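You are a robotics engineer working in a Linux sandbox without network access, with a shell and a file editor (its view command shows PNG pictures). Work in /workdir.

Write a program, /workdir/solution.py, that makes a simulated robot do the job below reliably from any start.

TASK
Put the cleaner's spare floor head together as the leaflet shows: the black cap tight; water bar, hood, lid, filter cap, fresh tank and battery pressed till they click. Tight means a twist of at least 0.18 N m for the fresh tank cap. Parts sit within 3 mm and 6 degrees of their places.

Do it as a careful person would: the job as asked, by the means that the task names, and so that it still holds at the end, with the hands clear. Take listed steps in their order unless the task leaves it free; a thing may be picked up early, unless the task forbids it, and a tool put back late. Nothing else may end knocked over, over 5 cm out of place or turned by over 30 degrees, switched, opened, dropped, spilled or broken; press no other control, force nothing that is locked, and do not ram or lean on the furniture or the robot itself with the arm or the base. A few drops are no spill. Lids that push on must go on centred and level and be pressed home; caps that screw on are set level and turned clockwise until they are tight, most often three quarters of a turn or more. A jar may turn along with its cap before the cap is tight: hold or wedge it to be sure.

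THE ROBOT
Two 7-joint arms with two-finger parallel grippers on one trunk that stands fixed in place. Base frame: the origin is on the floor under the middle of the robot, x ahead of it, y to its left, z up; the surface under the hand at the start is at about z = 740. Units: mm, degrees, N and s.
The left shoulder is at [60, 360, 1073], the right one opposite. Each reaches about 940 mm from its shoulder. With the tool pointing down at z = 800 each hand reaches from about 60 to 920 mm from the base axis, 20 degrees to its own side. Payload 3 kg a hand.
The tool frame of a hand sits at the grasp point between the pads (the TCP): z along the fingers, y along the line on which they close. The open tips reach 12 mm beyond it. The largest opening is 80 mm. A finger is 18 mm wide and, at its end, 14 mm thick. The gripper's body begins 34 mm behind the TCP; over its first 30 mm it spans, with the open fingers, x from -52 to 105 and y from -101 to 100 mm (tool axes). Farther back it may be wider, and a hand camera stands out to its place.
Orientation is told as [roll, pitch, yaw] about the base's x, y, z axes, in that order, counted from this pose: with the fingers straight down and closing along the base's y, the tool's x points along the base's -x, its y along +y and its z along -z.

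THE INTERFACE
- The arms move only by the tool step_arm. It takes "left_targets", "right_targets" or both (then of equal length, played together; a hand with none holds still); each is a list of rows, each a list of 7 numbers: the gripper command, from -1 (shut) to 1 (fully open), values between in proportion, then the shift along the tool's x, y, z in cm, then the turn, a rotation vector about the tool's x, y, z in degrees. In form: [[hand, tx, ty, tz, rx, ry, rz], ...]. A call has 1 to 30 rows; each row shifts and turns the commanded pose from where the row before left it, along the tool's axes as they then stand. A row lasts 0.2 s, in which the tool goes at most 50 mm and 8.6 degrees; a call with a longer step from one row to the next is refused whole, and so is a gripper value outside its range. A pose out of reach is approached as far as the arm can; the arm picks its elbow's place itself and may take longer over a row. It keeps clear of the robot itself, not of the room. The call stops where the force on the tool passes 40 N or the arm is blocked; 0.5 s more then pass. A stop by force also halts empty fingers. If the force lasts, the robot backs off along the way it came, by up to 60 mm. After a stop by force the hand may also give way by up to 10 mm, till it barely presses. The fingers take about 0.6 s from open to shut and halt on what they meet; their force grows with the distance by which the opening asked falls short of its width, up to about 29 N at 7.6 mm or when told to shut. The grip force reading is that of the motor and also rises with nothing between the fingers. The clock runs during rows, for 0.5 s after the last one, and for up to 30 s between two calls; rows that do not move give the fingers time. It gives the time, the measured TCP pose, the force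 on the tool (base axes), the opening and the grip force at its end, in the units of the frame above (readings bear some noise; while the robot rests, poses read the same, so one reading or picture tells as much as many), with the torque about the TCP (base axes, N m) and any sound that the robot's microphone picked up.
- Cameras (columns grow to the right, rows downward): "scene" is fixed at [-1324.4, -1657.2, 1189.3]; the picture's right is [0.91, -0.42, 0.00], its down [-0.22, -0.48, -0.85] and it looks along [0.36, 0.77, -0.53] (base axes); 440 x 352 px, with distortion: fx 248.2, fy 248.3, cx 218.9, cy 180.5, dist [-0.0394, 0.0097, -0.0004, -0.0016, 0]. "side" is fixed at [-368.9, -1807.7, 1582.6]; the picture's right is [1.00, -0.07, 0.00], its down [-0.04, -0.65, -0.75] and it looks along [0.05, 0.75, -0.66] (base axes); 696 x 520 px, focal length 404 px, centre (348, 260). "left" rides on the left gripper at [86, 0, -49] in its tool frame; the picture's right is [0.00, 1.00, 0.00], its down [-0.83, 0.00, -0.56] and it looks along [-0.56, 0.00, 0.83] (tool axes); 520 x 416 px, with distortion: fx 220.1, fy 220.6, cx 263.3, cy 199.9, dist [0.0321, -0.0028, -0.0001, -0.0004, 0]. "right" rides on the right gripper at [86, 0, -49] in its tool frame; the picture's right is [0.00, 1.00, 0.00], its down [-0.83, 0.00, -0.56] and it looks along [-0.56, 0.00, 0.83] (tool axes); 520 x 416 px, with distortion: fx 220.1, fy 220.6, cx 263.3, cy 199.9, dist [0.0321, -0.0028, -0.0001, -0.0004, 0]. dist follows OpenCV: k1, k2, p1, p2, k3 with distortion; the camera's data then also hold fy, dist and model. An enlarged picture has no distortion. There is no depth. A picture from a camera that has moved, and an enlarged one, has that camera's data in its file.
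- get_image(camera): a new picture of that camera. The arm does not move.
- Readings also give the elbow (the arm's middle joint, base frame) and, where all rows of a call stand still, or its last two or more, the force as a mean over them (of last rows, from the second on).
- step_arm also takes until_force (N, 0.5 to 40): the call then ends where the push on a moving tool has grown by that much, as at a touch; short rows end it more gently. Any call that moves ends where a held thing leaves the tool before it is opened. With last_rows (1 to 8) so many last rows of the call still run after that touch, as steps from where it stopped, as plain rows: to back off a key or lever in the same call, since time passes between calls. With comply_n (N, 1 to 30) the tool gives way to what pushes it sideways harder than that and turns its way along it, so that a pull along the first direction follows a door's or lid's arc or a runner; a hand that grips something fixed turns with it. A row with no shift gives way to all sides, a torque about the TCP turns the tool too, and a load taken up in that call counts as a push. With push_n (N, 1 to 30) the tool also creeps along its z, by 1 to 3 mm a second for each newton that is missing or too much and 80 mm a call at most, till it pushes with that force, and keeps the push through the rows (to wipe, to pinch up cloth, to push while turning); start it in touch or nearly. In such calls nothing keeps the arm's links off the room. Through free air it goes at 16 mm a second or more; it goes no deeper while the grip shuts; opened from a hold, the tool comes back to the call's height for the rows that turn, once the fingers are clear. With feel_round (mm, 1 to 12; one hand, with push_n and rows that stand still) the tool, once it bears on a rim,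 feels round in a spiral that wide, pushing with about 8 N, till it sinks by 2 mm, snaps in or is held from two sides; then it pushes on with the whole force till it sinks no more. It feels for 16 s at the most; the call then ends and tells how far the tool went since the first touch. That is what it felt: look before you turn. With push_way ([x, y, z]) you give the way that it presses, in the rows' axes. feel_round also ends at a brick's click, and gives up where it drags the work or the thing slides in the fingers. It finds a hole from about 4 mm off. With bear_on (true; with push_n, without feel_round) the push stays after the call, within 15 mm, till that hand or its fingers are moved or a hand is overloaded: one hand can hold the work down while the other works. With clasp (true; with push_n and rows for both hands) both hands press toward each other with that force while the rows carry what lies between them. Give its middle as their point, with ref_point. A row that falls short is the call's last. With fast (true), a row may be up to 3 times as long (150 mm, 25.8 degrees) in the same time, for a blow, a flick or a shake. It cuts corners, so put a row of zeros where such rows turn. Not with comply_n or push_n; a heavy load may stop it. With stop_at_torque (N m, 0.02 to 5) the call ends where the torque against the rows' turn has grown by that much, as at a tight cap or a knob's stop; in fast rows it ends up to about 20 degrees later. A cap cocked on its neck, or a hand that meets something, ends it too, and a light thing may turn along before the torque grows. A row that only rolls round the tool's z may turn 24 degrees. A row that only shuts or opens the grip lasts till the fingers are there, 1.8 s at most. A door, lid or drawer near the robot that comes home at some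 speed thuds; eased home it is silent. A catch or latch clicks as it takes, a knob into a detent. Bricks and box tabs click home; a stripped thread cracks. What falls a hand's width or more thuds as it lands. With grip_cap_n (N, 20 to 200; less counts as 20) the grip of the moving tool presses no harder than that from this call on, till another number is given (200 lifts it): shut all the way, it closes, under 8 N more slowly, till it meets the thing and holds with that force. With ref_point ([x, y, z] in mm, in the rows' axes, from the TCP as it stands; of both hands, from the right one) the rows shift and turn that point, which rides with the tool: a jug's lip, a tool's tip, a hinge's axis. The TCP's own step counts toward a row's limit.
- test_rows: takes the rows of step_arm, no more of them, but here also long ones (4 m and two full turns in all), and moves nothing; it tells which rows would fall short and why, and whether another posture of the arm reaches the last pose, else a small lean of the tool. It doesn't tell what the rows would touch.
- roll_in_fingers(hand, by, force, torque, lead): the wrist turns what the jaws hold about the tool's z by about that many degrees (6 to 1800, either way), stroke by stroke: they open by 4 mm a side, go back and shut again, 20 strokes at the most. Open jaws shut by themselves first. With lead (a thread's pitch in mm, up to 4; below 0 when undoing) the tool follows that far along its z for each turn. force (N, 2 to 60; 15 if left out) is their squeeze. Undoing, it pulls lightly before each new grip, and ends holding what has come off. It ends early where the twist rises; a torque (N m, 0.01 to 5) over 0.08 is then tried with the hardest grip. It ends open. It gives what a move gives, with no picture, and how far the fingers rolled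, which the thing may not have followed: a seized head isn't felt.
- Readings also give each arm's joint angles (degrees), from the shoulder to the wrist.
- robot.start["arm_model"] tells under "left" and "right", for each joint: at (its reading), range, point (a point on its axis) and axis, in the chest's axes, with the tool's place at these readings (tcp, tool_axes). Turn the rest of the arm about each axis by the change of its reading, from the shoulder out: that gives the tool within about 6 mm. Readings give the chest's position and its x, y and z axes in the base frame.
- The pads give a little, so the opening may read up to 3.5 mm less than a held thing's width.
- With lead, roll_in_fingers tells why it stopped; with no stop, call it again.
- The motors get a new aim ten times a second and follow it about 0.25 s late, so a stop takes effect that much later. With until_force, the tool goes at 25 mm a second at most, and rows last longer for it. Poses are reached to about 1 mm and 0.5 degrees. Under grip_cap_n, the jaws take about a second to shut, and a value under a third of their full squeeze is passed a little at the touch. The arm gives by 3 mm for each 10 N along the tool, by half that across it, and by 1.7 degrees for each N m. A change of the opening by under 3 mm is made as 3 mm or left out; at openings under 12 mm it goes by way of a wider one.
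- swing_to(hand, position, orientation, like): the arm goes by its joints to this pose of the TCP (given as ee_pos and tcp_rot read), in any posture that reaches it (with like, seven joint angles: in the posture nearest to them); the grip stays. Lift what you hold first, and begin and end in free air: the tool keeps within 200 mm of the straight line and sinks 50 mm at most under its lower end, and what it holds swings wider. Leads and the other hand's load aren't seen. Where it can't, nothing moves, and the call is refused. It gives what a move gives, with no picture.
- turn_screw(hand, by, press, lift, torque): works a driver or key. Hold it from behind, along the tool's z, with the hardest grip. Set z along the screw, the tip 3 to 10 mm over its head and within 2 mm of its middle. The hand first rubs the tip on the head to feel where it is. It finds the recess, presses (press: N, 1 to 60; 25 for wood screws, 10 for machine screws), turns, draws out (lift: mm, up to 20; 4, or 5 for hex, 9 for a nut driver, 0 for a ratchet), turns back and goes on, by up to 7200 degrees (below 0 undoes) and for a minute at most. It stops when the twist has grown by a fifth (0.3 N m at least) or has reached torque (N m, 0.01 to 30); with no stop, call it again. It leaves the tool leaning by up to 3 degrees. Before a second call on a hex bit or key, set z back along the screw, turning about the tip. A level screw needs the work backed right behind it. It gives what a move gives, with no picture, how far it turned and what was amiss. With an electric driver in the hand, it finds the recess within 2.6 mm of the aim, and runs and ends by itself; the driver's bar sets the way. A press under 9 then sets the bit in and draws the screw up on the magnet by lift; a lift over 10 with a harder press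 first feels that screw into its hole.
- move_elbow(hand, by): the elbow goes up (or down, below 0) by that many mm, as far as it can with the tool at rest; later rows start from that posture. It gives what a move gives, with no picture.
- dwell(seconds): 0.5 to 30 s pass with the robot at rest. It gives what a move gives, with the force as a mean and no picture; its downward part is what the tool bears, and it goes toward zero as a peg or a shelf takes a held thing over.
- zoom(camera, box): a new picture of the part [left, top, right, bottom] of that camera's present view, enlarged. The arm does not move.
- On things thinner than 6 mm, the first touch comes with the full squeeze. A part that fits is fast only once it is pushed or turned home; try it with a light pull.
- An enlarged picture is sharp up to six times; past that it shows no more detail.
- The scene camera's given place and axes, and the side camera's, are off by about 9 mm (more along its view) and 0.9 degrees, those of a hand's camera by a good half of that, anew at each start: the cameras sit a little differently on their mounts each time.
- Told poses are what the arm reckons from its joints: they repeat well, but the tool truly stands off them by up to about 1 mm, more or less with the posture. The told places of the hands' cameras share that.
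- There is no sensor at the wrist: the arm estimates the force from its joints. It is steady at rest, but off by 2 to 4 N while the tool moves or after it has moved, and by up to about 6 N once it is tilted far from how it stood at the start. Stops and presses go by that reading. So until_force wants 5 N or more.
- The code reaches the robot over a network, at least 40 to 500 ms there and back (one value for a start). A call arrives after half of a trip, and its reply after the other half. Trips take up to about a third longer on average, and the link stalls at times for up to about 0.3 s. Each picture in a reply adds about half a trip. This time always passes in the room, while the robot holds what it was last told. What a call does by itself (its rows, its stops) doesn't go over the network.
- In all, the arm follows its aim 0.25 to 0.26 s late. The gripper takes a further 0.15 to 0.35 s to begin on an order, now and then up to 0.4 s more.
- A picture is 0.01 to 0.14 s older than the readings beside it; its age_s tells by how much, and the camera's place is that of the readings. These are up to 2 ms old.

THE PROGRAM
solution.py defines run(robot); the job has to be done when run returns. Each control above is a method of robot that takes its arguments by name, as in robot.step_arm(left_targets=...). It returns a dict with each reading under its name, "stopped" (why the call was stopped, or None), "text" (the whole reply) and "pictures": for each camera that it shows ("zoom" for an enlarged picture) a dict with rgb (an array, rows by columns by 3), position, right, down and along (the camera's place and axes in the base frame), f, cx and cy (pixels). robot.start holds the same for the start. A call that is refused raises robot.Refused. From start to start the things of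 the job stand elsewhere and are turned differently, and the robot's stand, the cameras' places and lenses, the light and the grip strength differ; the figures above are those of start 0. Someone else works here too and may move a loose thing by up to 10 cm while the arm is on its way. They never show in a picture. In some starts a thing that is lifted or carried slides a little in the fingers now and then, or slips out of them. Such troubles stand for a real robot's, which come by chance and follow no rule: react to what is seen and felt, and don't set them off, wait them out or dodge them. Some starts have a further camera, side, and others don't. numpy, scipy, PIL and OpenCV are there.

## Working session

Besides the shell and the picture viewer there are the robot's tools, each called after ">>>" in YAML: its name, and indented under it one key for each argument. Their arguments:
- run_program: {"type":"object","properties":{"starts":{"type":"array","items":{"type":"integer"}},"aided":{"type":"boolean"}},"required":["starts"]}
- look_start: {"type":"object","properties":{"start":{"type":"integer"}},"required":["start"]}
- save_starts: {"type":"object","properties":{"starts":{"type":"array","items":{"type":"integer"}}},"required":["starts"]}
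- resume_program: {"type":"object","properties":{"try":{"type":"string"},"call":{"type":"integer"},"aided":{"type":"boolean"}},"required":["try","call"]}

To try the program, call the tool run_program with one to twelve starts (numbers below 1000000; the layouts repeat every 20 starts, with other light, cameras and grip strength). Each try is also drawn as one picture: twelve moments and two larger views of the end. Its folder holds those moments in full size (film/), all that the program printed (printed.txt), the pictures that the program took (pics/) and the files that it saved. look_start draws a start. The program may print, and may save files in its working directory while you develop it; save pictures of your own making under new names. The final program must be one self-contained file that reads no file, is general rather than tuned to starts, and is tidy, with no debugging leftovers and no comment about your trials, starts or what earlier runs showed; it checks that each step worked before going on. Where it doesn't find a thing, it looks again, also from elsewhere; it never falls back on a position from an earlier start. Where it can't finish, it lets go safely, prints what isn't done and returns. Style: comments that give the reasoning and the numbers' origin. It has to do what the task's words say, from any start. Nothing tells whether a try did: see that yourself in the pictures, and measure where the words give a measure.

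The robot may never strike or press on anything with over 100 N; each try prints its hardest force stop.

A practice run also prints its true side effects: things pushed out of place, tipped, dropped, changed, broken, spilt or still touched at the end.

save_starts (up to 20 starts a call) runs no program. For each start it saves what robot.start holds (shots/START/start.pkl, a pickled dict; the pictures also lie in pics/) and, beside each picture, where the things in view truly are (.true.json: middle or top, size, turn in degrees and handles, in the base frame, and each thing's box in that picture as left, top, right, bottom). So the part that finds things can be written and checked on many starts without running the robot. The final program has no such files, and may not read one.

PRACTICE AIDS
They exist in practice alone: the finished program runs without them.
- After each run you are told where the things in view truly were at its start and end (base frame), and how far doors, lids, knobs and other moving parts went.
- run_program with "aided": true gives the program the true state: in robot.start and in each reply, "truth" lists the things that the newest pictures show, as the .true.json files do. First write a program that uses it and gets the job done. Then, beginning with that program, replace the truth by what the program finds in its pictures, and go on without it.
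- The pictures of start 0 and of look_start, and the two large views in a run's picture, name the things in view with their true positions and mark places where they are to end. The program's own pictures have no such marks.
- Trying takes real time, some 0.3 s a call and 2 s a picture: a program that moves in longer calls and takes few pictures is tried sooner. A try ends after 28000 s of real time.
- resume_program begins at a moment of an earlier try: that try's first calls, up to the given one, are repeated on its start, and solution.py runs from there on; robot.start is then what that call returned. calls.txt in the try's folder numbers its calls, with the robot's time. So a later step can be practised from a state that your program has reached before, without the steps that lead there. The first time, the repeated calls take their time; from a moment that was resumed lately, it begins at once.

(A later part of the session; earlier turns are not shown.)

View /workdir/runs/002_start1/pics/000_left.png

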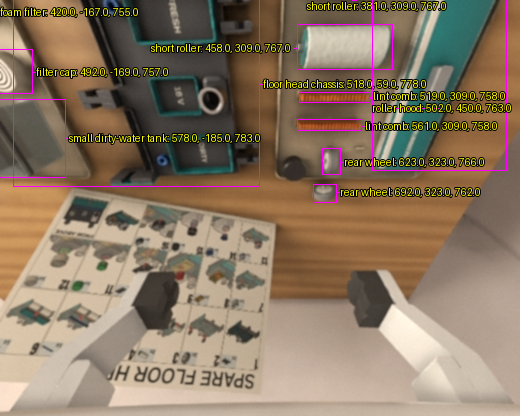

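View /workdir/runs/002_start1/pics/000_right.png

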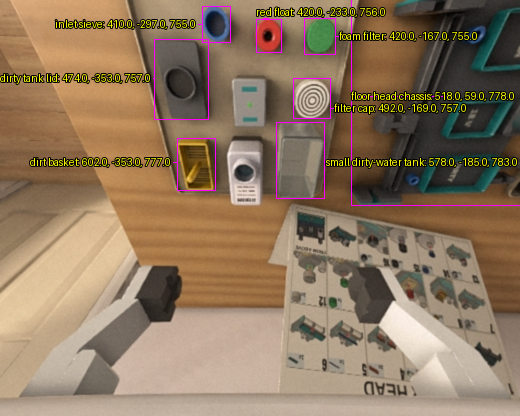

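```bash
cd /workdir; mkdir -p dev; cat > dev/tab.py <<'E'
import json,glob,collections
T=collections.defaultdict(dict)
for s in range(20):
    seen={}
    for f in sorted(glob.glob(f'shots/{s}/pics/*.true.json')):
        for t in json.load(open(f))['things']:
            seen[(t['name'],tuple(t['centre']))]=t
    for (n,c),t in seen.items():
        T[n].setdefault(s,[]).append(t)
for n in T:
    print('==',n)
    for s in T[n]:
        print('  ',s,[(t['centre'],t['size'],t['yaw'],t['tilt'],{k:v for k,v in t.items() if k not in('name','centre','size','yaw','tilt','box','foot_top_z')}) for t in T[n][s]])
E
python3 dev/tab.py; python3 -c "
import cv2,scipy,numpy,PIL;print(cv2.__version__,scipy.__version__,numpy.__version__,PIL.__version__)"; python3 -c "import matplotlib" ; python3 -c "import numba"; python3 -c "import torch"
```

```text
== floor head chassis
   0 [([528.0, 106.0, 778.0], [272.0, 260.0, 76.0], -97.0, 0, {})]
   1 [([518.0, 59.0, 778.0], [272.0, 260.0, 76.0], 2.0, 0, {})]
   2 [([476.0, 153.0, 778.0], [272.0, 260.0, 76.0], 99.0, 0, {})]
   3 [([500.0, 145.0, 778.0], [272.0, 260.0, 76.0], 98.0, 0, {})]
   4 [([461.0, 94.0, 778.0], [272.0, 260.0, 76.0], -93.0, 0, {})]
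   5 [([515.0, 99.0, 778.0], [272.0, 260.0, 76.0], -96.0, 0, {})]
   6 [([459.0, 94.0, 778.0], [272.0, 260.0, 76.0], -86.0, 0, {})]
   7 [([429.0, 133.0, 778.0], [272.0, 260.0, 76.0], -4.0, 0, {})]
   8 [([413.0, 44.0, 778.0], [272.0, 260.0, 76.0], 6.0, 0, {})]
   9 [([428.0, 135.0, 778.0], [272.0, 260.0, 76.0], -91.0, 0, {})]
   10 [([451.0, 97.0, 778.0], [272.0, 260.0, 76.0], -84.0, 0, {})]
   11 [([447.0, 157.0, 778.0], [272.0, 260.0, 76.0], 4.0, 0, {})]
   12 [([413.0, 156.0, 778.0], [272.0, 260.0, 76.0], -93.0, 0, {})]
   13 [([445.0, -5.0, 778.0], [272.0, 260.0, 76.0], -88.0, 0, {})]
   14 [([508.0, 157.0, 778.0], [272.0, 260.0, 76.0], -96.0, 0, {})]
   15 [([480.0, 167.0, 778.0], [272.0, 260.0, 76.0], -90.0, 0, {})]
   16 [([478.0, 48.0, 778.0], [272.0, 260.0, 76.0], -96.0, 0, {})]
   17 [([441.0, 148.0, 778.0], [272.0, 260.0, 76.0], -96.0, 0, {})]
   18 [([533.0, 88.0, 778.0], [272.0, 260.0, 76.0], -90.0, 0, {})]
   19 [([618.0, 45.0, 778.0], [272.0, 260.0, 76.0], -89.0, 0, {})]
== rear wheel
   0 [([673.0, 427.0, 766.0], [30.0, 44.0, 44.0], -90.0, 2, {}), ([750.0, 373.0, 762.0], [30.0, 44.0, 44.0], 140.0, 0, {})]
   1 [([692.0, 323.0, 762.0], [30.0, 44.0, 44.0], 9.0, 0, {}), ([623.0, 323.0, 766.0], [30.0, 44.0, 44.0], -90.0, 2, {})]
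   2 [([756.0, 428.0, 762.0], [30.0, 44.0, 44.0], 109.0, 169, {}), ([699.0, 469.0, 762.0], [30.0, 44.0, 44.0], -34.0, 0, {})]
   3 [([623.0, 477.0, 766.0], [30.0, 44.0, 44.0], -90.0, 2, {}), ([696.0, 453.0, 762.0], [30.0, 44.0, 44.0], -163.0, 0, {})]
   4 [([623.0, 427.0, 766.0], [30.0, 44.0, 44.0], -90.0, 2, {}), ([686.0, 429.0, 762.0], [30.0, 44.0, 44.0], -49.0, 0, {})]
   5 [([744.0, 477.0, 762.0], [30.0, 44.0, 44.0], 114.0, 0, {}), ([673.0, 373.0, 766.0], [30.0, 44.0, 44.0], -90.0, 2, {})]
   6 [([546.0, 395.0, 766.0], [30.0, 44.0, 44.0], -5.0, 11, {}), ([650.0, 450.0, 762.0], [30.0, 44.0, 44.0], -150.0, 0, {})]
   7 [([433.0, 596.0, 766.0], [30.0, 44.0, 44.0], 0.0, 2, {}), ([487.0, 596.0, 766.0], [30.0, 44.0, 44.0], 0.0, 2, {})]
   8 [([573.0, 377.0, 766.0], [30.0, 44.0, 44.0], -90.0, 2, {}), ([573.0, 323.0, 766.0], [30.0, 44.0, 44.0], -90.0, 2, {})]
   9 [([544.0, 439.0, 766.0], [30.0, 44.0, 44.0], 5.0, 0, {}), ([643.0, 393.0, 762.0], [30.0, 44.0, 44.0], 164.0, 0, {})]
   10 [([647.0, 388.0, 762.0], [30.0, 44.0, 44.0], -124.0, 0, {}), ([573.0, 373.0, 766.0], [30.0, 44.0, 44.0], -90.0, 2, {})]
   11 [([623.0, 477.0, 766.0], [30.0, 44.0, 44.0], -90.0, 2, {}), ([692.0, 505.0, 762.0], [30.0, 44.0, 44.0], -14.0, 0, {})]
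   12 [([573.0, 477.0, 766.0], [30.0, 44.0, 44.0], -90.0, 2, {}), ([573.0, 423.0, 766.0], [30.0, 44.0, 44.0], -90.0, 2, {})]
   13 [([573.0, 327.0, 766.0], [30.0, 44.0, 44.0], -90.0, 2, {}), ([645.0, 272.0, 762.0], [30.0, 44.0, 44.0], 162.0, 0, {})]
   14 [([623.0, 477.0, 766.0], [30.0, 44.0, 44.0], -90.0, 2, {}), ([623.0, 423.0, 766.0], [30.0, 44.0, 44.0], -90.0, 2, {})]
   15 [([699.0, 416.0, 762.0], [30.0, 44.0, 44.0], 15.0, 0, {}), ([698.0, 522.0, 762.0], [30.0, 44.0, 44.0], -97.0, 0, {})]
   16 [([694.0, 307.0, 762.0], [30.0, 44.0, 44.0], -143.0, 0, {}), ([700.0, 399.0, 762.0], [30.0, 44.0, 44.0], 37.0, 0, {})]
   17 [([576.0, 480.0, 766.0], [30.0, 44.0, 44.0], -90.0, 2, {}), ([576.0, 426.0, 766.0], [30.0, 44.0, 44.0], -90.0, 2, {})]
   18 [([681.0, 418.0, 766.0], [30.0, 44.0, 44.0], -91.0, 2, {}), ([680.0, 364.0, 766.0], [30.0, 44.0, 44.0], -91.0, 2, {})]
   19 [([723.0, 377.0, 766.0], [30.0, 44.0, 44.0], -90.0, 2, {}), ([800.0, 395.0, 762.0], [30.0, 44.0, 44.0], -71.0, 0, {})]
== short roller
   0 [([431.0, 359.0, 767.0], [124.0, 46.0, 46.0], -90.0, 3, {}), ([508.0, 359.0, 767.0], [124.0, 46.0, 46.0], -90.0, 3, {})]
   1 [([381.0, 309.0, 767.0], [124.0, 46.0, 46.0], -90.0, 3, {}), ([458.0, 309.0, 767.0], [124.0, 46.0, 46.0], -90.0, 3, {})]
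   2 [([379.0, 409.0, 767.0], [124.0, 46.0, 46.0], -90.0, 3, {}), ([456.0, 409.0, 767.0], [124.0, 46.0, 46.0], -90.0, 3, {})]
   3 [([381.0, 409.0, 767.0], [124.0, 46.0, 46.0], -90.0, 3, {}), ([458.0, 409.0, 767.0], [124.0, 46.0, 46.0], -90.0, 3, {})]
   4 [([381.0, 359.0, 767.0], [124.0, 46.0, 46.0], -90.0, 3, {}), ([458.0, 359.0, 767.0], [124.0, 46.0, 46.0], -90.0, 3, {})]
   5 [([431.0, 359.0, 767.0], [124.0, 46.0, 46.0], -90.0, 3, {}), ([508.0, 359.0, 767.0], [124.0, 46.0, 46.0], -90.0, 3, {})]
   6 [([331.0, 359.0, 767.0], [124.0, 46.0, 46.0], -90.0, 3, {}), ([408.0, 359.0, 767.0], [124.0, 46.0, 46.0], -90.0, 3, {})]
   7 [([502.0, 354.0, 767.0], [124.0, 46.0, 46.0], 0.0, 3, {}), ([502.0, 431.0, 767.0], [124.0, 46.0, 46.0], 0.0, 3, {})]
   8 [([331.0, 309.0, 767.0], [124.0, 46.0, 46.0], -90.0, 3, {}), ([408.0, 309.0, 767.0], [124.0, 46.0, 46.0], -90.0, 3, {})]
   9 [([331.0, 409.0, 767.0], [124.0, 46.0, 46.0], -90.0, 3, {}), ([408.0, 409.0, 767.0], [124.0, 46.0, 46.0], -90.0, 3, {})]
   10 [([331.0, 359.0, 767.0], [124.0, 46.0, 46.0], -90.0, 3, {}), ([408.0, 359.0, 767.0], [124.0, 46.0, 46.0], -90.0, 3, {})]
   11 [([381.0, 409.0, 767.0], [124.0, 46.0, 46.0], -90.0, 3, {}), ([458.0, 409.0, 767.0], [124.0, 46.0, 46.0], -90.0, 3, {})]
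   12 [([331.0, 409.0, 767.0], [124.0, 46.0, 46.0], -90.0, 3, {}), ([408.0, 409.0, 767.0], [124.0, 46.0, 46.0], -90.0, 3, {})]
   13 [([331.0, 259.0, 767.0], [124.0, 46.0, 46.0], -90.0, 3, {}), ([408.0, 259.0, 767.0], [124.0, 46.0, 46.0], -90.0, 3, {})]
   14 [([381.0, 409.0, 767.0], [124.0, 46.0, 46.0], -90.0, 3, {}), ([458.0, 409.0, 767.0], [124.0, 46.0, 46.0], -90.0, 3, {})]
   15 [([381.0, 409.0, 767.0], [124.0, 46.0, 46.0], -90.0, 3, {}), ([458.0, 409.0, 767.0], [124.0, 46.0, 46.0], -90.0, 3, {})]
   16 [([381.0, 309.0, 767.0], [124.0, 46.0, 46.0], -90.0, 3, {}), ([458.0, 309.0, 767.0], [124.0, 46.0, 46.0], -90.0, 3, {})]
   17 [([334.0, 412.0, 767.0], [124.0, 46.0, 46.0], -90.0, 3, {}), ([411.0, 412.0, 767.0], [124.0, 46.0, 46.0], -90.0, 3, {})]
   18 [([438.0, 355.0, 767.0], [124.0, 46.0, 46.0], -91.0, 3, {}), ([515.0, 354.0, 767.0], [124.0, 46.0, 46.0], -91.0, 3, {})]
   19 [([481.0, 309.0, 767.0], [124.0, 46.0, 46.0], -90.0, 3, {}), ([558.0, 309.0, 767.0], [124.0, 46.0, 46.0], -90.0, 3, {})]
== lint comb
   0 [([569.0, 359.0, 758.0], [100.0, 8.0, 28.0], -90.0, 0, {}), ([611.0, 359.0, 758.0], [100.0, 8.0, 28.0], -90.0, 0, {})]
   1 [([519.0, 309.0, 758.0], [100.0, 8.0, 28.0], -90.0, 0, {}), ([561.0, 309.0, 758.0], [100.0, 8.0, 28.0], -90.0, 0, {})]
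   2 [([519.0, 409.0, 758.0], [100.0, 8.0, 28.0], -90.0, 0, {}), ([561.0, 409.0, 758.0], [100.0, 8.0, 28.0], -90.0, 0, {})]
   3 [([519.0, 409.0, 758.0], [100.0, 8.0, 28.0], -90.0, 0, {}), ([561.0, 409.0, 758.0], [100.0, 8.0, 28.0], -90.0, 0, {})]
   4 [([519.0, 359.0, 758.0], [100.0, 8.0, 28.0], -90.0, 0, {}), ([561.0, 359.0, 758.0], [100.0, 8.0, 28.0], -90.0, 0, {})]
   5 [([554.0, 372.0, 758.0], [100.0, 8.0, 28.0], 89.0, 0, {}), ([611.0, 359.0, 758.0], [100.0, 8.0, 28.0], -90.0, 0, {})]
   6 [([469.0, 359.0, 758.0], [100.0, 8.0, 28.0], -90.0, 0, {}), ([511.0, 359.0, 758.0], [100.0, 8.0, 28.0], -90.0, 0, {})]
   7 [([502.0, 492.0, 758.0], [100.0, 8.0, 28.0], 0.0, 0, {}), ([645.0, 509.0, 754.0], [100.0, 8.0, 28.0], -129.0, 0, {})]
   8 [([469.0, 309.0, 758.0], [100.0, 8.0, 28.0], -90.0, 0, {}), ([511.0, 309.0, 758.0], [100.0, 8.0, 28.0], -90.0, 0, {})]
   9 [([469.0, 409.0, 758.0], [100.0, 8.0, 28.0], -90.0, 0, {}), ([511.0, 409.0, 758.0], [100.0, 8.0, 28.0], -90.0, 0, {})]
   10 [([469.0, 359.0, 758.0], [100.0, 8.0, 28.0], -90.0, 0, {}), ([511.0, 359.0, 758.0], [100.0, 8.0, 28.0], -90.0, 0, {})]
   11 [([519.0, 409.0, 758.0], [100.0, 8.0, 28.0], -90.0, 0, {}), ([561.0, 409.0, 758.0], [100.0, 8.0, 28.0], -90.0, 0, {})]
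   12 [([469.0, 409.0, 758.0], [100.0, 8.0, 28.0], -90.0, 0, {}), ([511.0, 409.0, 758.0], [100.0, 8.0, 28.0], -90.0, 0, {})]
   13 [([469.0, 259.0, 758.0], [100.0, 8.0, 28.0], -90.0, 0, {}), ([511.0, 259.0, 758.0], [100.0, 8.0, 28.0], -90.0, 0, {})]
   14 [([519.0, 409.0, 758.0], [100.0, 8.0, 28.0], -90.0, 0, {}), ([577.0, 429.0, 758.0], [100.0, 8.0, 28.0], 87.0, 0, {})]
   15 [([519.0, 409.0, 758.0], [100.0, 8.0, 28.0], -90.0, 0, {}), ([561.0, 409.0, 758.0], [100.0, 8.0, 28.0], -90.0, 0, {})]
   16 [([519.0, 309.0, 758.0], [100.0, 8.0, 28.0], -90.0, 0, {}), ([561.0, 309.0, 758.0], [100.0, 8.0, 28.0], -90.0, 0, {})]
   17 [([472.0, 412.0, 758.0], [100.0, 8.0, 28.0], -90.0, 0, {}), ([514.0, 412.0, 758.0], [100.0, 8.0, 28.0], -90.0, 0, {})]
   18 [([576.0, 352.0, 758.0], [100.0, 8.0, 28.0], -91.0, 0, {}), ([618.0, 351.0, 758.0], [100.0, 8.0, 28.0], -91.0, 0, {})]
   19 [([619.0, 309.0, 758.0], [100.0, 8.0, 28.0], -90.0, 0, {}), ([661.0, 309.0, 758.0], [100.0, 8.0, 28.0], -90.0, 0, {})]
== small dirty-water tank
   0 [([782.0, -180.0, 779.0], [56.0, 96.0, 78.0], -5.0, 0, {})]
   1 [([578.0, -185.0, 783.0], [56.0, 96.0, 78.0], -91.0, 0, {})]
   2 [([607.0, -85.0, 783.0], [56.0, 96.0, 78.0], -88.0, 0, {})]
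   3 [([614.0, -85.0, 783.0], [56.0, 96.0, 78.0], -89.0, 0, {})]
   4 [([581.0, -185.0, 783.0], [56.0, 96.0, 78.0], 148.0, 0, {})]
   5 [([671.0, -132.0, 783.0], [56.0, 96.0, 78.0], -91.0, 0, {})]
   6 [([548.0, -123.0, 783.0], [56.0, 96.0, 78.0], -88.0, 0, {})]
   7 [([577.0, -88.0, 783.0], [56.0, 96.0, 78.0], -90.0, 0, {})]
   8 [([685.0, -239.0, 779.0], [56.0, 96.0, 78.0], -112.0, 0, {})]
   9 [([542.0, -74.0, 783.0], [56.0, 96.0, 78.0], -89.0, 0, {})]
   10 [([550.0, -125.0, 783.0], [56.0, 96.0, 78.0], -90.0, 0, {})]
   11 [([591.0, -87.0, 783.0], [56.0, 96.0, 78.0], -89.0, 0, {})]
   12 [([535.0, -75.0, 783.0], [56.0, 96.0, 78.0], -87.0, 0, {})]
   13 [([550.0, -239.0, 783.0], [56.0, 96.0, 78.0], -90.0, 0, {})]
   14 [([603.0, -85.0, 783.0], [56.0, 96.0, 78.0], -91.0, 0, {})]
   15 [([600.0, -75.0, 783.0], [56.0, 96.0, 78.0], -90.0, 0, {})]
   16 [([581.0, -175.0, 783.0], [56.0, 96.0, 78.0], -84.0, 0, {})]
   17 [([715.0, -141.0, 779.0], [56.0, 96.0, 78.0], -173.0, 0, {})]
   18 [([653.0, -124.0, 783.0], [56.0, 96.0, 78.0], -84.0, 0, {})]
   19 [([700.0, -182.0, 783.0], [56.0, 96.0, 78.0], -85.0, 0, {})]
== dirt basket
   0 [([652.0, -303.0, 777.0], [49.0, 89.0, 66.0], -90.0, 0, {})]
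   1 [([602.0, -353.0, 777.0], [49.0, 89.0, 66.0], -90.0, 0, {})]
   2 [([616.0, -262.0, 777.0], [49.0, 89.0, 66.0], -88.0, 0, {})]
   3 [([620.0, -263.0, 777.0], [49.0, 89.0, 66.0], -89.0, 0, {})]
   4 [([602.0, -303.0, 777.0], [49.0, 89.0, 66.0], -90.0, 0, {})]
   5 [([670.0, -310.0, 777.0], [49.0, 89.0, 66.0], -91.0, 0, {})]
   6 [([557.0, -301.0, 777.0], [49.0, 89.0, 66.0], -88.0, 0, {})]
   7 [([578.0, -266.0, 777.0], [49.0, 89.0, 66.0], -90.0, 0, {})]
   8 [([546.0, -359.0, 777.0], [49.0, 89.0, 66.0], -91.0, 0, {})]
   9 [([547.0, -252.0, 777.0], [49.0, 89.0, 66.0], -89.0, 0, {})]
   10 [([552.0, -303.0, 777.0], [49.0, 89.0, 66.0], -90.0, 0, {})]
   11 [([595.0, -265.0, 777.0], [49.0, 89.0, 66.0], -89.0, 0, {})]
   12 [([545.0, -253.0, 777.0], [49.0, 89.0, 66.0], -87.0, 0, {})]
   13 [([552.0, -417.0, 777.0], [49.0, 89.0, 66.0], -90.0, 0, {})]
   14 [([603.0, -263.0, 777.0], [49.0, 89.0, 66.0], -91.0, 0, {})]
   15 [([602.0, -253.0, 777.0], [49.0, 89.0, 66.0], -90.0, 0, {})]
   16 [([601.0, -352.0, 777.0], [49.0, 89.0, 66.0], -84.0, 0, {})]
   17 [([535.0, -268.0, 777.0], [49.0, 89.0, 66.0], -92.0, 0, {})]
   18 [([674.0, -301.0, 777.0], [49.0, 89.0, 66.0], -84.0, 0, {})]
   19 [([717.0, -359.0, 777.0], [49.0, 89.0, 66.0], -85.0, 0, {})]
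== red float
   0 [([470.0, -183.0, 756.0], [32.0, 30.0, 24.0], -90.0, 0, {})]
   1 [([420.0, -233.0, 756.0], [32.0, 30.0, 24.0], -90.0, 0, {})]
   2 [([416.0, -156.0, 756.0], [32.0, 30.0, 24.0], 87.0, 0, {})]
   3 [([435.0, -147.0, 756.0], [32.0, 30.0, 24.0], -89.0, 0, {})]
   4 [([420.0, -183.0, 756.0], [32.0, 30.0, 24.0], -90.0, 0, {})]
   5 [([490.0, -187.0, 756.0], [32.0, 30.0, 24.0], -91.0, 0, {})]
   6 [([370.0, -188.0, 756.0], [32.0, 30.0, 24.0], -88.0, 0, {})]
   7 [([397.0, -144.0, 756.0], [32.0, 30.0, 24.0], -90.0, 0, {})]
   8 [([367.0, -235.0, 756.0], [32.0, 30.0, 24.0], -91.0, 0, {})]
   9 [([363.0, -135.0, 756.0], [32.0, 30.0, 24.0], -89.0, 0, {})]
   10 [([370.0, -183.0, 756.0], [32.0, 30.0, 24.0], -90.0, 0, {})]
   11 [([412.0, -148.0, 756.0], [32.0, 30.0, 24.0], -89.0, 0, {})]
   12 [([358.0, -142.0, 756.0], [32.0, 30.0, 24.0], -87.0, 0, {})]
   13 [([378.0, -311.0, 756.0], [32.0, 30.0, 24.0], 107.0, 0, {})]
   14 [([409.0, -127.0, 756.0], [32.0, 30.0, 24.0], -107.0, 0, {})]
   15 [([420.0, -133.0, 756.0], [32.0, 30.0, 24.0], -90.0, 0, {})]
   16 [([408.0, -251.0, 756.0], [32.0, 30.0, 24.0], -84.0, 0, {})]
   17 [([344.0, -141.0, 756.0], [32.0, 30.0, 24.0], 97.0, 0, {})]
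   18 [([480.0, -201.0, 756.0], [32.0, 30.0, 24.0], -84.0, 0, {})]
   19 [([526.0, -254.0, 756.0], [32.0, 30.0, 24.0], -85.0, 0, {})]
== foam filter
   0 [([470.0, -117.0, 755.0], [35.0, 35.0, 22.0], -90.0, 0, {})]
   1 [([420.0, -167.0, 755.0], [35.0, 35.0, 22.0], -90.0, 0, {})]
   2 [([427.0, -84.0, 755.0], [35.0, 35.0, 22.0], -88.0, 0, {})]
   3 [([434.0, -81.0, 755.0], [35.0, 35.0, 22.0], -89.0, 0, {})]
   4 [([420.0, -117.0, 755.0], [35.0, 35.0, 22.0], -90.0, 0, {})]
   5 [([491.0, -121.0, 755.0], [35.0, 35.0, 22.0], -91.0, 0, {})]
   6 [([368.0, -122.0, 755.0], [35.0, 35.0, 22.0], -88.0, 0, {})]
   7 [([397.0, -78.0, 755.0], [35.0, 35.0, 22.0], -90.0, 0, {})]
   8 [([369.0, -169.0, 755.0], [35.0, 35.0, 22.0], -91.0, 0, {})]
   9 [([362.0, -69.0, 755.0], [35.0, 35.0, 22.0], -89.0, 0, {})]
   10 [([370.0, -117.0, 755.0], [35.0, 35.0, 22.0], -90.0, 0, {})]
   11 [([411.0, -82.0, 755.0], [35.0, 35.0, 22.0], -89.0, 0, {})]
   12 [([354.0, -76.0, 755.0], [35.0, 35.0, 22.0], -87.0, 0, {})]
   13 [([370.0, -231.0, 755.0], [35.0, 35.0, 22.0], -90.0, 0, {})]
   14 [([423.0, -75.0, 755.0], [35.0, 35.0, 22.0], -91.0, 0, {})]
   15 [([420.0, -67.0, 755.0], [35.0, 35.0, 22.0], -90.0, 0, {})]
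   16 [([401.0, -186.0, 755.0], [35.0, 35.0, 22.0], -84.0, 0, {})]
   17 [([359.0, -76.0, 755.0], [35.0, 35.0, 22.0], -92.0, 0, {})]
   18 [([473.0, -135.0, 755.0], [35.0, 35.0, 22.0], -84.0, 0, {})]
   19 [([520.0, -189.0, 755.0], [35.0, 35.0, 22.0], -85.0, 0, {})]
== inlet sieve
   0 [([460.0, -247.0, 755.0], [33.0, 33.0, 23.0], -90.0, 0, {})]
   1 [([410.0, -297.0, 755.0], [33.0, 33.0, 23.0], -90.0, 0, {})]
   2 [([422.0, -214.0, 755.0], [33.0, 33.0, 23.0], -88.0, 0, {})]
   3 [([427.0, -211.0, 755.0], [33.0, 33.0, 23.0], -89.0, 0, {})]
   4 [([410.0, -247.0, 755.0], [33.0, 33.0, 23.0], -90.0, 0, {})]
   5 [([479.0, -251.0, 755.0], [33.0, 33.0, 23.0], -91.0, 0, {})]
   6 [([363.0, -253.0, 755.0], [33.0, 33.0, 23.0], -88.0, 0, {})]
   7 [([386.0, -208.0, 755.0], [33.0, 33.0, 23.0], -90.0, 0, {})]
   8 [([375.0, -293.0, 755.0], [33.0, 33.0, 23.0], -16.0, 0, {})]
   9 [([354.0, -200.0, 755.0], [33.0, 33.0, 23.0], -89.0, 0, {})]
   10 [([360.0, -247.0, 755.0], [33.0, 33.0, 23.0], -90.0, 0, {})]
   11 [([409.0, -199.0, 755.0], [33.0, 33.0, 23.0], 157.0, 0, {})]
   12 [([351.0, -207.0, 755.0], [33.0, 33.0, 23.0], -87.0, 0, {})]
   13 [([360.0, -361.0, 755.0], [33.0, 33.0, 23.0], -90.0, 0, {})]
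   14 [([411.0, -205.0, 755.0], [33.0, 33.0, 23.0], -91.0, 0, {})]
   15 [([410.0, -197.0, 755.0], [33.0, 33.0, 23.0], -90.0, 0, {})]
   16 [([404.0, -316.0, 755.0], [33.0, 33.0, 23.0], -84.0, 0, {})]
   17 [([345.0, -205.0, 755.0], [33.0, 33.0, 23.0], -92.0, 0, {})]
   18 [([477.0, -266.0, 755.0], [33.0, 33.0, 23.0], -84.0, 0, {})]
   19 [([521.0, -319.0, 755.0], [33.0, 33.0, 23.0], -85.0, 0, {})]
== water bar
   0 [([414.0, -215.0, 757.0], [230.0, 14.0, 24.0], -90.0, 0, {})]
   1 [([340.0, -214.0, 755.0], [230.0, 14.0, 24.0], 92.0, 1, {})]
   2 [([354.0, -197.0, 755.0], [230.0, 14.0, 24.0], -95.0, 11, {})]
   3 [([380.0, -180.0, 757.0], [230.0, 14.0, 24.0], -89.0, 0, {})]
   4 [([364.0, -215.0, 757.0], [230.0, 14.0, 24.0], -90.0, 0, {})]
   5 [([434.0, -218.0, 757.0], [230.0, 14.0, 24.0], -91.0, 0, {})]
   6 [([292.0, -247.0, 755.0], [230.0, 14.0, 24.0], -75.0, 13, {})]
   7 [([341.0, -176.0, 757.0], [230.0, 14.0, 24.0], -90.0, 0, {})]
   8 [([311.0, -266.0, 757.0], [230.0, 14.0, 24.0], -91.0, 0, {})]
   9 [([308.0, -168.0, 757.0], [230.0, 14.0, 24.0], -89.0, 0, {})]
   10 [([314.0, -215.0, 757.0], [230.0, 14.0, 24.0], -90.0, 0, {})]
   11 [([356.0, -180.0, 757.0], [230.0, 14.0, 24.0], -89.0, 0, {})]
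   12 [([303.0, -177.0, 757.0], [230.0, 14.0, 24.0], -87.0, 0, {})]
   13 [([314.0, -329.0, 757.0], [230.0, 14.0, 24.0], -90.0, 0, {})]
   14 [([366.0, -172.0, 757.0], [230.0, 14.0, 24.0], -91.0, 0, {})]
   15 [([364.0, -165.0, 757.0], [230.0, 14.0, 24.0], -90.0, 0, {})]
   16 [([351.0, -306.0, 757.0], [230.0, 14.0, 24.0], 96.0, 0, {})]
   17 [([300.0, -172.0, 757.0], [230.0, 14.0, 24.0], -92.0, 0, {})]
   18 [([401.0, -222.0, 755.0], [230.0, 14.0, 24.0], -71.0, 2, {})]
   19 [([442.0, -289.0, 755.0], [230.0, 14.0, 24.0], -100.0, 17, {})]
== roller hood
   0 [([552.0, 500.0, 763.0], [279.0, 81.0, 38.0], 0.0, 0, {})]
   1 [([502.0, 450.0, 763.0], [279.0, 81.0, 38.0], 0.0, 0, {})]
   2 [([502.0, 550.0, 763.0], [279.0, 81.0, 38.0], 0.0, 0, {})]
   3 [([502.0, 550.0, 763.0], [279.0, 81.0, 38.0], 0.0, 0, {})]
   4 [([502.0, 500.0, 763.0], [279.0, 81.0, 38.0], 0.0, 0, {})]
   5 [([552.0, 500.0, 763.0], [279.0, 81.0, 38.0], 0.0, 0, {})]
   6 [([452.0, 500.0, 763.0], [279.0, 81.0, 38.0], 0.0, 0, {})]
   7 [([361.0, 475.0, 763.0], [279.0, 81.0, 38.0], 90.0, 0, {})]
   8 [([452.0, 450.0, 763.0], [279.0, 81.0, 38.0], 0.0, 0, {})]
   9 [([452.0, 550.0, 763.0], [279.0, 81.0, 38.0], 0.0, 0, {})]
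   10 [([452.0, 500.0, 763.0], [279.0, 81.0, 38.0], 0.0, 0, {})]
   11 [([502.0, 550.0, 763.0], [279.0, 81.0, 38.0], 0.0, 0, {})]
   12 [([452.0, 550.0, 763.0], [279.0, 81.0, 38.0], 0.0, 0, {})]
   13 [([452.0, 400.0, 763.0], [279.0, 81.0, 38.0], 0.0, 0, {})]
   14 [([502.0, 550.0, 763.0], [279.0, 81.0, 38.0], 0.0, 0, {})]
   15 [([502.0, 550.0, 763.0], [279.0, 81.0, 38.0], 0.0, 0, {})]
   16 [([502.0, 450.0, 763.0], [279.0, 81.0, 38.0], 0.0, 0, {})]
   17 [([455.0, 553.0, 763.0], [279.0, 81.0, 38.0], 0.0, 0, {})]
   18 [([562.0, 494.0, 763.0], [279.0, 81.0, 38.0], -1.0, 0, {})]
   19 [([602.0, 450.0, 763.0], [279.0, 81.0, 38.0], 0.0, 0, {})]
== dirty tank lid
   0 [([524.0, -303.0, 757.0], [56.0, 96.0, 27.0], -90.0, 0, {})]
   1 [([474.0, -353.0, 757.0], [56.0, 96.0, 27.0], -90.0, 0, {})]
   2 [([488.0, -268.0, 757.0], [56.0, 96.0, 27.0], -88.0, 0, {})]
   3 [([492.0, -266.0, 757.0], [56.0, 96.0, 27.0], -89.0, 0, {})]
   4 [([474.0, -303.0, 757.0], [56.0, 96.0, 27.0], -90.0, 0, {})]
   5 [([542.0, -308.0, 757.0], [56.0, 96.0, 27.0], -91.0, 0, {})]
   6 [([429.0, -306.0, 757.0], [56.0, 96.0, 27.0], -88.0, 0, {})]
   7 [([450.0, -265.0, 757.0], [56.0, 96.0, 27.0], -90.0, 0, {})]
   8 [([419.0, -356.0, 757.0], [56.0, 96.0, 27.0], -91.0, 0, {})]
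   9 [([419.0, -254.0, 757.0], [56.0, 96.0, 27.0], -89.0, 0, {})]
   10 [([424.0, -303.0, 757.0], [56.0, 96.0, 27.0], -90.0, 0, {})]
   11 [([467.0, -267.0, 757.0], [56.0, 96.0, 27.0], -89.0, 0, {})]
   12 [([417.0, -259.0, 757.0], [56.0, 96.0, 27.0], -87.0, 0, {})]
   13 [([424.0, -417.0, 757.0], [56.0, 96.0, 27.0], -90.0, 0, {})]
   14 [([475.0, -261.0, 757.0], [56.0, 96.0, 27.0], -91.0, 0, {})]
   15 [([474.0, -253.0, 757.0], [56.0, 96.0, 27.0], -90.0, 0, {})]
   16 [([474.0, -365.0, 757.0], [56.0, 96.0, 27.0], -84.0, 0, {})]
   17 [([407.0, -264.0, 757.0], [56.0, 96.0, 27.0], -92.0, 0, {})]
   18 [([547.0, -314.0, 757.0], [56.0, 96.0, 27.0], -84.0, 0, {})]
   19 [([589.0, -370.0, 757.0], [56.0, 96.0, 27.0], -85.0, 0, {})]
== filter cap
   0 [([542.0, -119.0, 757.0], [49.0, 49.0, 27.0], -90.0, 0, {})]
   1 [([492.0, -169.0, 757.0], [49.0, 49.0, 27.0], -90.0, 0, {})]
   2 [([499.0, -83.0, 757.0], [49.0, 49.0, 27.0], -88.0, 0, {})]
   3 [([506.0, -81.0, 757.0], [49.0, 49.0, 27.0], -89.0, 0, {})]
   4 [([492.0, -119.0, 757.0], [49.0, 49.0, 27.0], -90.0, 0, {})]
   5 [([563.0, -124.0, 757.0], [49.0, 49.0, 27.0], -91.0, 0, {})]
   6 [([440.0, -122.0, 757.0], [49.0, 49.0, 27.0], -88.0, 0, {})]
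   7 [([469.0, -81.0, 757.0], [49.0, 49.0, 27.0], -90.0, 0, {})]
   8 [([441.0, -173.0, 757.0], [49.0, 49.0, 27.0], -91.0, 0, {})]
   9 [([434.0, -70.0, 757.0], [49.0, 49.0, 27.0], -89.0, 0, {})]
   10 [([442.0, -119.0, 757.0], [49.0, 49.0, 27.0], -90.0, 0, {})]
   11 [([483.0, -83.0, 757.0], [49.0, 49.0, 27.0], -89.0, 0, {})]
   12 [([426.0, -75.0, 757.0], [49.0, 49.0, 27.0], -87.0, 0, {})]
   13 [([442.0, -233.0, 757.0], [49.0, 49.0, 27.0], -90.0, 0, {})]
   14 [([495.0, -78.0, 757.0], [49.0, 49.0, 27.0], -91.0, 0, {})]
   15 [([492.0, -69.0, 757.0], [49.0, 49.0, 27.0], -90.0, 0, {})]
   16 [([473.0, -180.0, 757.0], [49.0, 49.0, 27.0], -84.0, 0, {})]
   17 [([431.0, -80.0, 757.0], [49.0, 49.0, 27.0], -92.0, 0, {})]
   18 [([545.0, -130.0, 757.0], [49.0, 49.0, 27.0], -84.0, 0, {})]
   19 [([592.0, -185.0, 757.0], [49.0, 49.0, 27.0], -85.0, 0, {})]
4.12.0 1.16.1 2.3.5 12.3.0Traceback (most recent call last):
  File "<string>", line 1, in <module>
    import matplotlib
ModuleNotFoundError: No module named 'matplotlib'
Traceback (most recent call last):
  File "<string>", line 1, in <module>
    import numba
ModuleNotFoundError: No module named 'numba'
Traceback (most recent call last):
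  File "<string>", line 1, in <module>
    import torch
ModuleNotFoundError: No module named 'torch'
```

```bash
cd /workdir; cat > dev/sheet.py <<'E'
import pickle,numpy as np,cv2
for g in range(5):
    rows=[]
    for s in range(g*4,g*4+4):
        d=pickle.load(open(f'shots/{s}/start.pkl','rb'))
        print(s,list(d['pictures']),d['left_ee_pos'],d['right_ee_pos'],d['chest position'],[ (round(d['pictures'][c]['f']),d['pictures'][c]['rgb'].shape) for c in ('left','right')])
        im=np.hstack([d['pictures'][c]['rgb'] for c in ('right','left')])[:,:,::-1].copy()
        cv2.putText(im,str(s),(5,30),0,1,(0,0,255),2)
        rows.append(im)
    cv2.imwrite(f'dev/sheet{g}.png',np.vstack([np.hstack(rows[:2]),np.hstack(rows[2:])]))
E
python3 dev/sheet.py
```

```text
0 ['scene', 'right', 'left', 'side'] [515.9, 213.9, 1041.7] [516.2, -231.4, 1029.7] [0.0, 0.0, 1072.9] [(220, (416, 520, 3)), (220, (416, 520, 3))]
1 ['scene', 'right', 'left', 'side'] [546.4, 198.6, 1080.5] [515.8, -237.1, 1057.7] [-0.0, 0.1, 1073.0] [(220, (416, 520, 3)), (220, (416, 520, 3))]
2 ['scene', 'right', 'left', 'side'] [545.5, 249.1, 1070.8] [544.0, -237.5, 1030.9] [-0.0, 0.1, 1073.1] [(220, (416, 520, 3)), (220, (416, 520, 3))]
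3 ['scene', 'right', 'left', 'side'] [535.5, 265.1, 1071.9] [532.8, -231.5, 1056.0] [-0.0, 0.0, 1073.0] [(220, (416, 520, 3)), (220, (416, 520, 3))]
4 ['scene', 'right', 'left', 'side'] [503.3, 242.3, 1079.9] [561.3, -194.6, 1091.0] [0.1, -0.1, 1072.9] [(220, (416, 520, 3)), (220, (416, 520, 3))]
5 ['scene', 'right', 'left', 'side'] [598.3, 212.6, 1034.1] [474.8, -257.2, 1082.1] [-0.1, -0.0, 1073.0] [(220, (416, 520, 3)), (220, (416, 520, 3))]
6 ['scene', 'right', 'left', 'side'] [607.5, 216.6, 998.0] [458.6, -274.7, 1037.3] [-0.0, -0.0, 1073.1] [(220, (416, 520, 3)), (220, (416, 520, 3))]
7 ['scene', 'right', 'left', 'side'] [459.1, 282.2, 1073.1] [532.1, -120.8, 1006.1] [0.1, 0.0, 1072.9] [(220, (416, 520, 3)), (220, (416, 520, 3))]
8 ['scene', 'right', 'left', 'side'] [523.4, 141.4, 995.5] [438.7, -278.6, 1040.1] [0.0, -0.0, 1072.9] [(220, (416, 520, 3)), (220, (416, 520, 3))]
9 ['scene', 'right', 'left', 'side'] [499.7, 252.8, 1034.0] [493.4, -244.5, 1005.1] [-0.0, -0.0, 1073.1] [(220, (416, 520, 3)), (220, (416, 520, 3))]
10 ['scene', 'right', 'left', 'side'] [499.2, 198.2, 994.6] [600.2, -305.6, 1021.0] [0.0, 0.1, 1073.0] [(220, (416, 520, 3)), (220, (416, 520, 3))]
11 ['scene', 'right', 'left', 'side'] [503.9, 264.5, 1027.8] [588.6, -239.5, 997.0] [-0.3, 0.1, 1072.9] [(220, (416, 520, 3)), (220, (416, 520, 3))]
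12 ['scene', 'right', 'left', 'side'] [538.5, 325.9, 1016.8] [473.8, -219.1, 1061.5] [0.0, 0.2, 1073.0] [(220, (416, 520, 3)), (220, (416, 520, 3))]
13 ['scene', 'right', 'left', 'side'] [537.9, 94.0, 1014.9] [394.3, -355.7, 1046.7] [0.1, 0.2, 1073.2] [(220, (416, 520, 3)), (220, (416, 520, 3))]
14 ['scene', 'right', 'left', 'side'] [487.2, 180.8, 992.2] [484.3, -178.0, 1041.6] [0.0, 0.1, 1073.1] [(220, (416, 520, 3)), (220, (416, 520, 3))]
15 ['scene', 'right', 'left', 'side'] [476.8, 204.5, 1037.8] [542.1, -195.8, 1000.2] [0.0, 0.2, 1073.1] [(220, (416, 520, 3)), (220, (416, 520, 3))]
16 ['scene', 'right', 'left', 'side'] [655.3, 193.6, 1082.9] [574.7, -315.7, 1052.4] [-0.0, 0.1, 1072.9] [(220, (416, 520, 3)), (220, (416, 520, 3))]
17 ['scene', 'right', 'left', 'side'] [496.7, 296.6, 1082.1] [655.2, -233.0, 999.1] [0.0, 0.0, 1072.9] [(220, (416, 520, 3)), (220, (416, 520, 3))]
18 ['scene', 'right', 'left', 'side'] [573.2, 187.1, 1087.8] [593.1, -244.5, 993.0] [0.1, 0.0, 1073.1] [(220, (416, 520, 3)), (220, (416, 520, 3))]
19 ['scene', 'right', 'left', 'side'] [518.4, 149.5, 1060.3] [567.5, -348.5, 1048.3] [0.0, 0.1, 1073.0] [(220, (416, 520, 3)), (220, (416, 520, 3))]
```

```bash
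cd /workdir; cat > solution.py <<'E'
import numpy as np, cv2, os, sys, pickle
from scipy.spatial.transform import Rotation as Rot
R0=np.diag([-1.,1.,-1.])
def rpy2R(r): return Rot.from_euler('xyz',r,degrees=True).as_matrix()@R0
class A:
    def __init__(s,robot): s.r=robot; s.last=robot.start; s.g={'left':1,'right':1}
    def pose(s,h): return np.array(s.last[h+'_ee_pos']),rpy2R(s.last[h+'_tcp_rot'])
    def move(s,h,p,R,**k):
        p0,Ra=s.pose(h)
        rv=Rot.from_matrix(Ra.T@R).as_rotvec(degrees=True)
        n=int(max(1,np.ceil(np.linalg.norm(p-p0)/45),np.ceil(np.linalg.norm(rv)/8)))
        rows=[]
        for i in range(n):
            Ri=Ra@Rot.from_rotvec(rv*i/n,degrees=True).as_matrix()
            rows.append([s.g[h],*(Ri.T@(p-p0)/n/10),*(rv/n)])
        s.last=s.r.step_arm(**{h+'_targets':[[float(x) for x in r] for r in rows]},**k)
        print(h,'move',np.round(p),s.last[h+'_ee_pos'],s.last[h+'_tcp_rot'],s.last['stopped'],list(s.last['pictures']))
    def cam(s,h,c,rpy):
        R=rpy2R(rpy); s.move(h,np.array(c)-R@np.array([86,0,-49.]),R)
def run(robot):
    print(os.getcwd(),os.listdir('.'),os.path.exists('/workdir/dev'),dir(robot))
    a=A(robot)
    a.move('right',np.array([516,-330,1030.]),R0)
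    a.cam('left',[760,60,1000],[0,15,0])
    print(a.last['text'])
    r=robot.get_image(camera='left')
    print(r['text'])
    for y in (0,104,208):
        for x in (0,130,260):
            r=robot.zoom(camera='left',box=[x,y,x+260,y+208])
    print(r['text'],{k:(v.shape if k=='rgb' else v) for k,v in r['pictures']['zoom'].items()})
E
```

```text
(no output)
```

>>> run_program:
  starts: [0]
  aided: true

```text
start 0: the program ran to its end; ended at 5 s after 12 calls; force stops 0; side effects: none; picture: runs/003_start0/film.png
truly, at the start (base frame, mm): floor head chassis middle [528.0, 106.0, 778.0], turned -97.0 degrees; rear wheel middle [673.0, 427.0, 766.0], turned -90.0 degrees; short roller middle [431.0, 359.0, 767.0], turned -90.0 degrees; lint comb middle [569.0, 359.0, 758.0], turned -90.0 degrees; rear wheel middle [750.0, 373.0, 762.0], turned 140.0 degrees; short roller middle [508.0, 359.0, 767.0], turned -90.0 degrees; lint comb middle [611.0, 359.0, 758.0], turned -90.0 degrees; small dirty-water tank middle [782.0, -180.0, 779.0], turned -5.0 degrees; dirt basket middle [652.0, -303.0, 777.0], turned -90.0 degrees; red float middle [470.0, -183.0, 756.0], turned -90.0 degrees; foam filter middle [470.0, -117.0, 755.0], turned -90.0 degrees; inlet sieve middle [460.0, -247.0, 755.0], turned -90.0 degrees; water bar middle [414.0, -215.0, 757.0], turned -90.0 degrees; roller hood middle [552.0, 500.0, 763.0], turned 0.0 degrees; dirty tank lid middle [524.0, -303.0, 757.0], turned -90.0 degrees; filter cap middle [542.0, -119.0, 757.0], turned -90.0 degrees
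truly, at the end (base frame, mm): floor head chassis middle [528.0, 106.0, 778.0], turned -97.0 degrees; rear wheel middle [673.0, 427.0, 766.0], turned -90.0 degrees; short roller middle [431.0, 359.0, 767.0], turned -90.0 degrees; lint comb middle [569.0, 359.0, 758.0], turned -90.0 degrees; rear wheel middle [750.0, 373.0, 762.0], turned 140.0 degrees; short roller middle [508.0, 359.0, 767.0], turned -90.0 degrees; lint comb middle [611.0, 359.0, 758.0], turned -90.0 degrees; small dirty-water tank middle [782.0, -180.0, 779.0], turned -5.0 degrees; dirt basket middle [652.0, -303.0, 777.0], turned -90.0 degrees; red float middle [470.0, -183.0, 756.0], turned -90.0 degrees; foam filter middle [470.0, -117.0, 755.0], turned -90.0 degrees; inlet sieve middle [460.0, -247.0, 755.0], turned -90.0 degrees; water bar middle [414.0, -215.0, 757.0], turned -90.0 degrees; roller hood middle [552.0, 500.0, 763.0], turned 0.0 degrees; dirty tank lid middle [524.0, -303.0, 757.0], turned -90.0 degrees; filter cap middle [542.0, -119.0, 757.0], turned -90.0 degrees
/workdir/runs/003_start0 ['.link', 'solution.py', 'printed.txt', 'pics'] True ['Refused', '__class__', '__delattr__', '__dict__', '__dir__', '__doc__', '__eq__', '__firstlineno__', '__format__', '__ge__', '__getattr__', '__getattribute__', '__getstate__', '__gt__', '__hash__', '__init__', '__init_subclass__', '__le__', '__lt__', '__module__', '__ne__', '__new__', '__reduce__', '__reduce_ex__', '__repr__', '__setattr__', '__sizeof__', '__static_attributes__', '__str__', '__subclasshook__', '__weakref__', '_answer', '_n', 'start']
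right move [ 516. -330. 1030.] [515.7, -330.9, 1030.4] [0.2, 0.0, 0.0] None []
left move [830.  60. 930.] [768.4, 90.0, 952.3] [0.0, 12.1, -0.1] None []
time_s: 4.2
left_ee_pos: [768.4, 90.0, 952.3]
left_tcp_rot: [0.0, 12.1, -0.1]
left_force: [1.7, -0.9, 0.2]
left_torque: [0.17, -0.02, -0.17]
left_grip_width: 80.1
left_finger_force: 0.1
left_joint angles: [17.8, 65.9, 6.2, 29.7, -1.4, 95.7, 20.8]
left_elbow: [363.9, 253.0, 1126.9]
left hand out of reach, approached as far as the arm can: row 8 (row 8: the arm is stretched; short by 31.0 mm and 1.0 degrees)
right_ee_pos: [516.2, -329.9, 1029.9]
right_tcp_rot: [0.0, 0.0, -0.1]
right_force: [-0.9, 1.2, -0.8]
right_torque: [-0.04, 0.02, -0.25]
right_grip_width: 80.1
right_finger_force: 0.1
right_joint angles: [5.0, -12.6, -1.2, 139.1, -0.3, 53.5, 4.0]
right_elbow: [72.0, -361.1, 1399.1]
left joints allow a turn about the tool's z of: [230.0, -100.0]
chest position: [0.0, 0.0, 1072.9]
chest axes: [[1.0, 0.0, 0.0], [0.0, 1.0, 0.0], [0.0, 0.0, 1.0]]
taken
2.06 times; it has an f, cx and cy of its own {'position': array([ 693.7,   90.1, 1017.4]), 'right': array([ 0.0012,  1.    , -0.0013]), 'down': array([ 9.257e-01, -7.000e-04,  3.784e-01]), 'along': array([ 0.3784, -0.0016, -0.9257]), 'f': 454.3, 'cx': 7.4, 'cy': -16.3, 'age_s': 0.047, 'rgb': (417, 520, 3)}
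```

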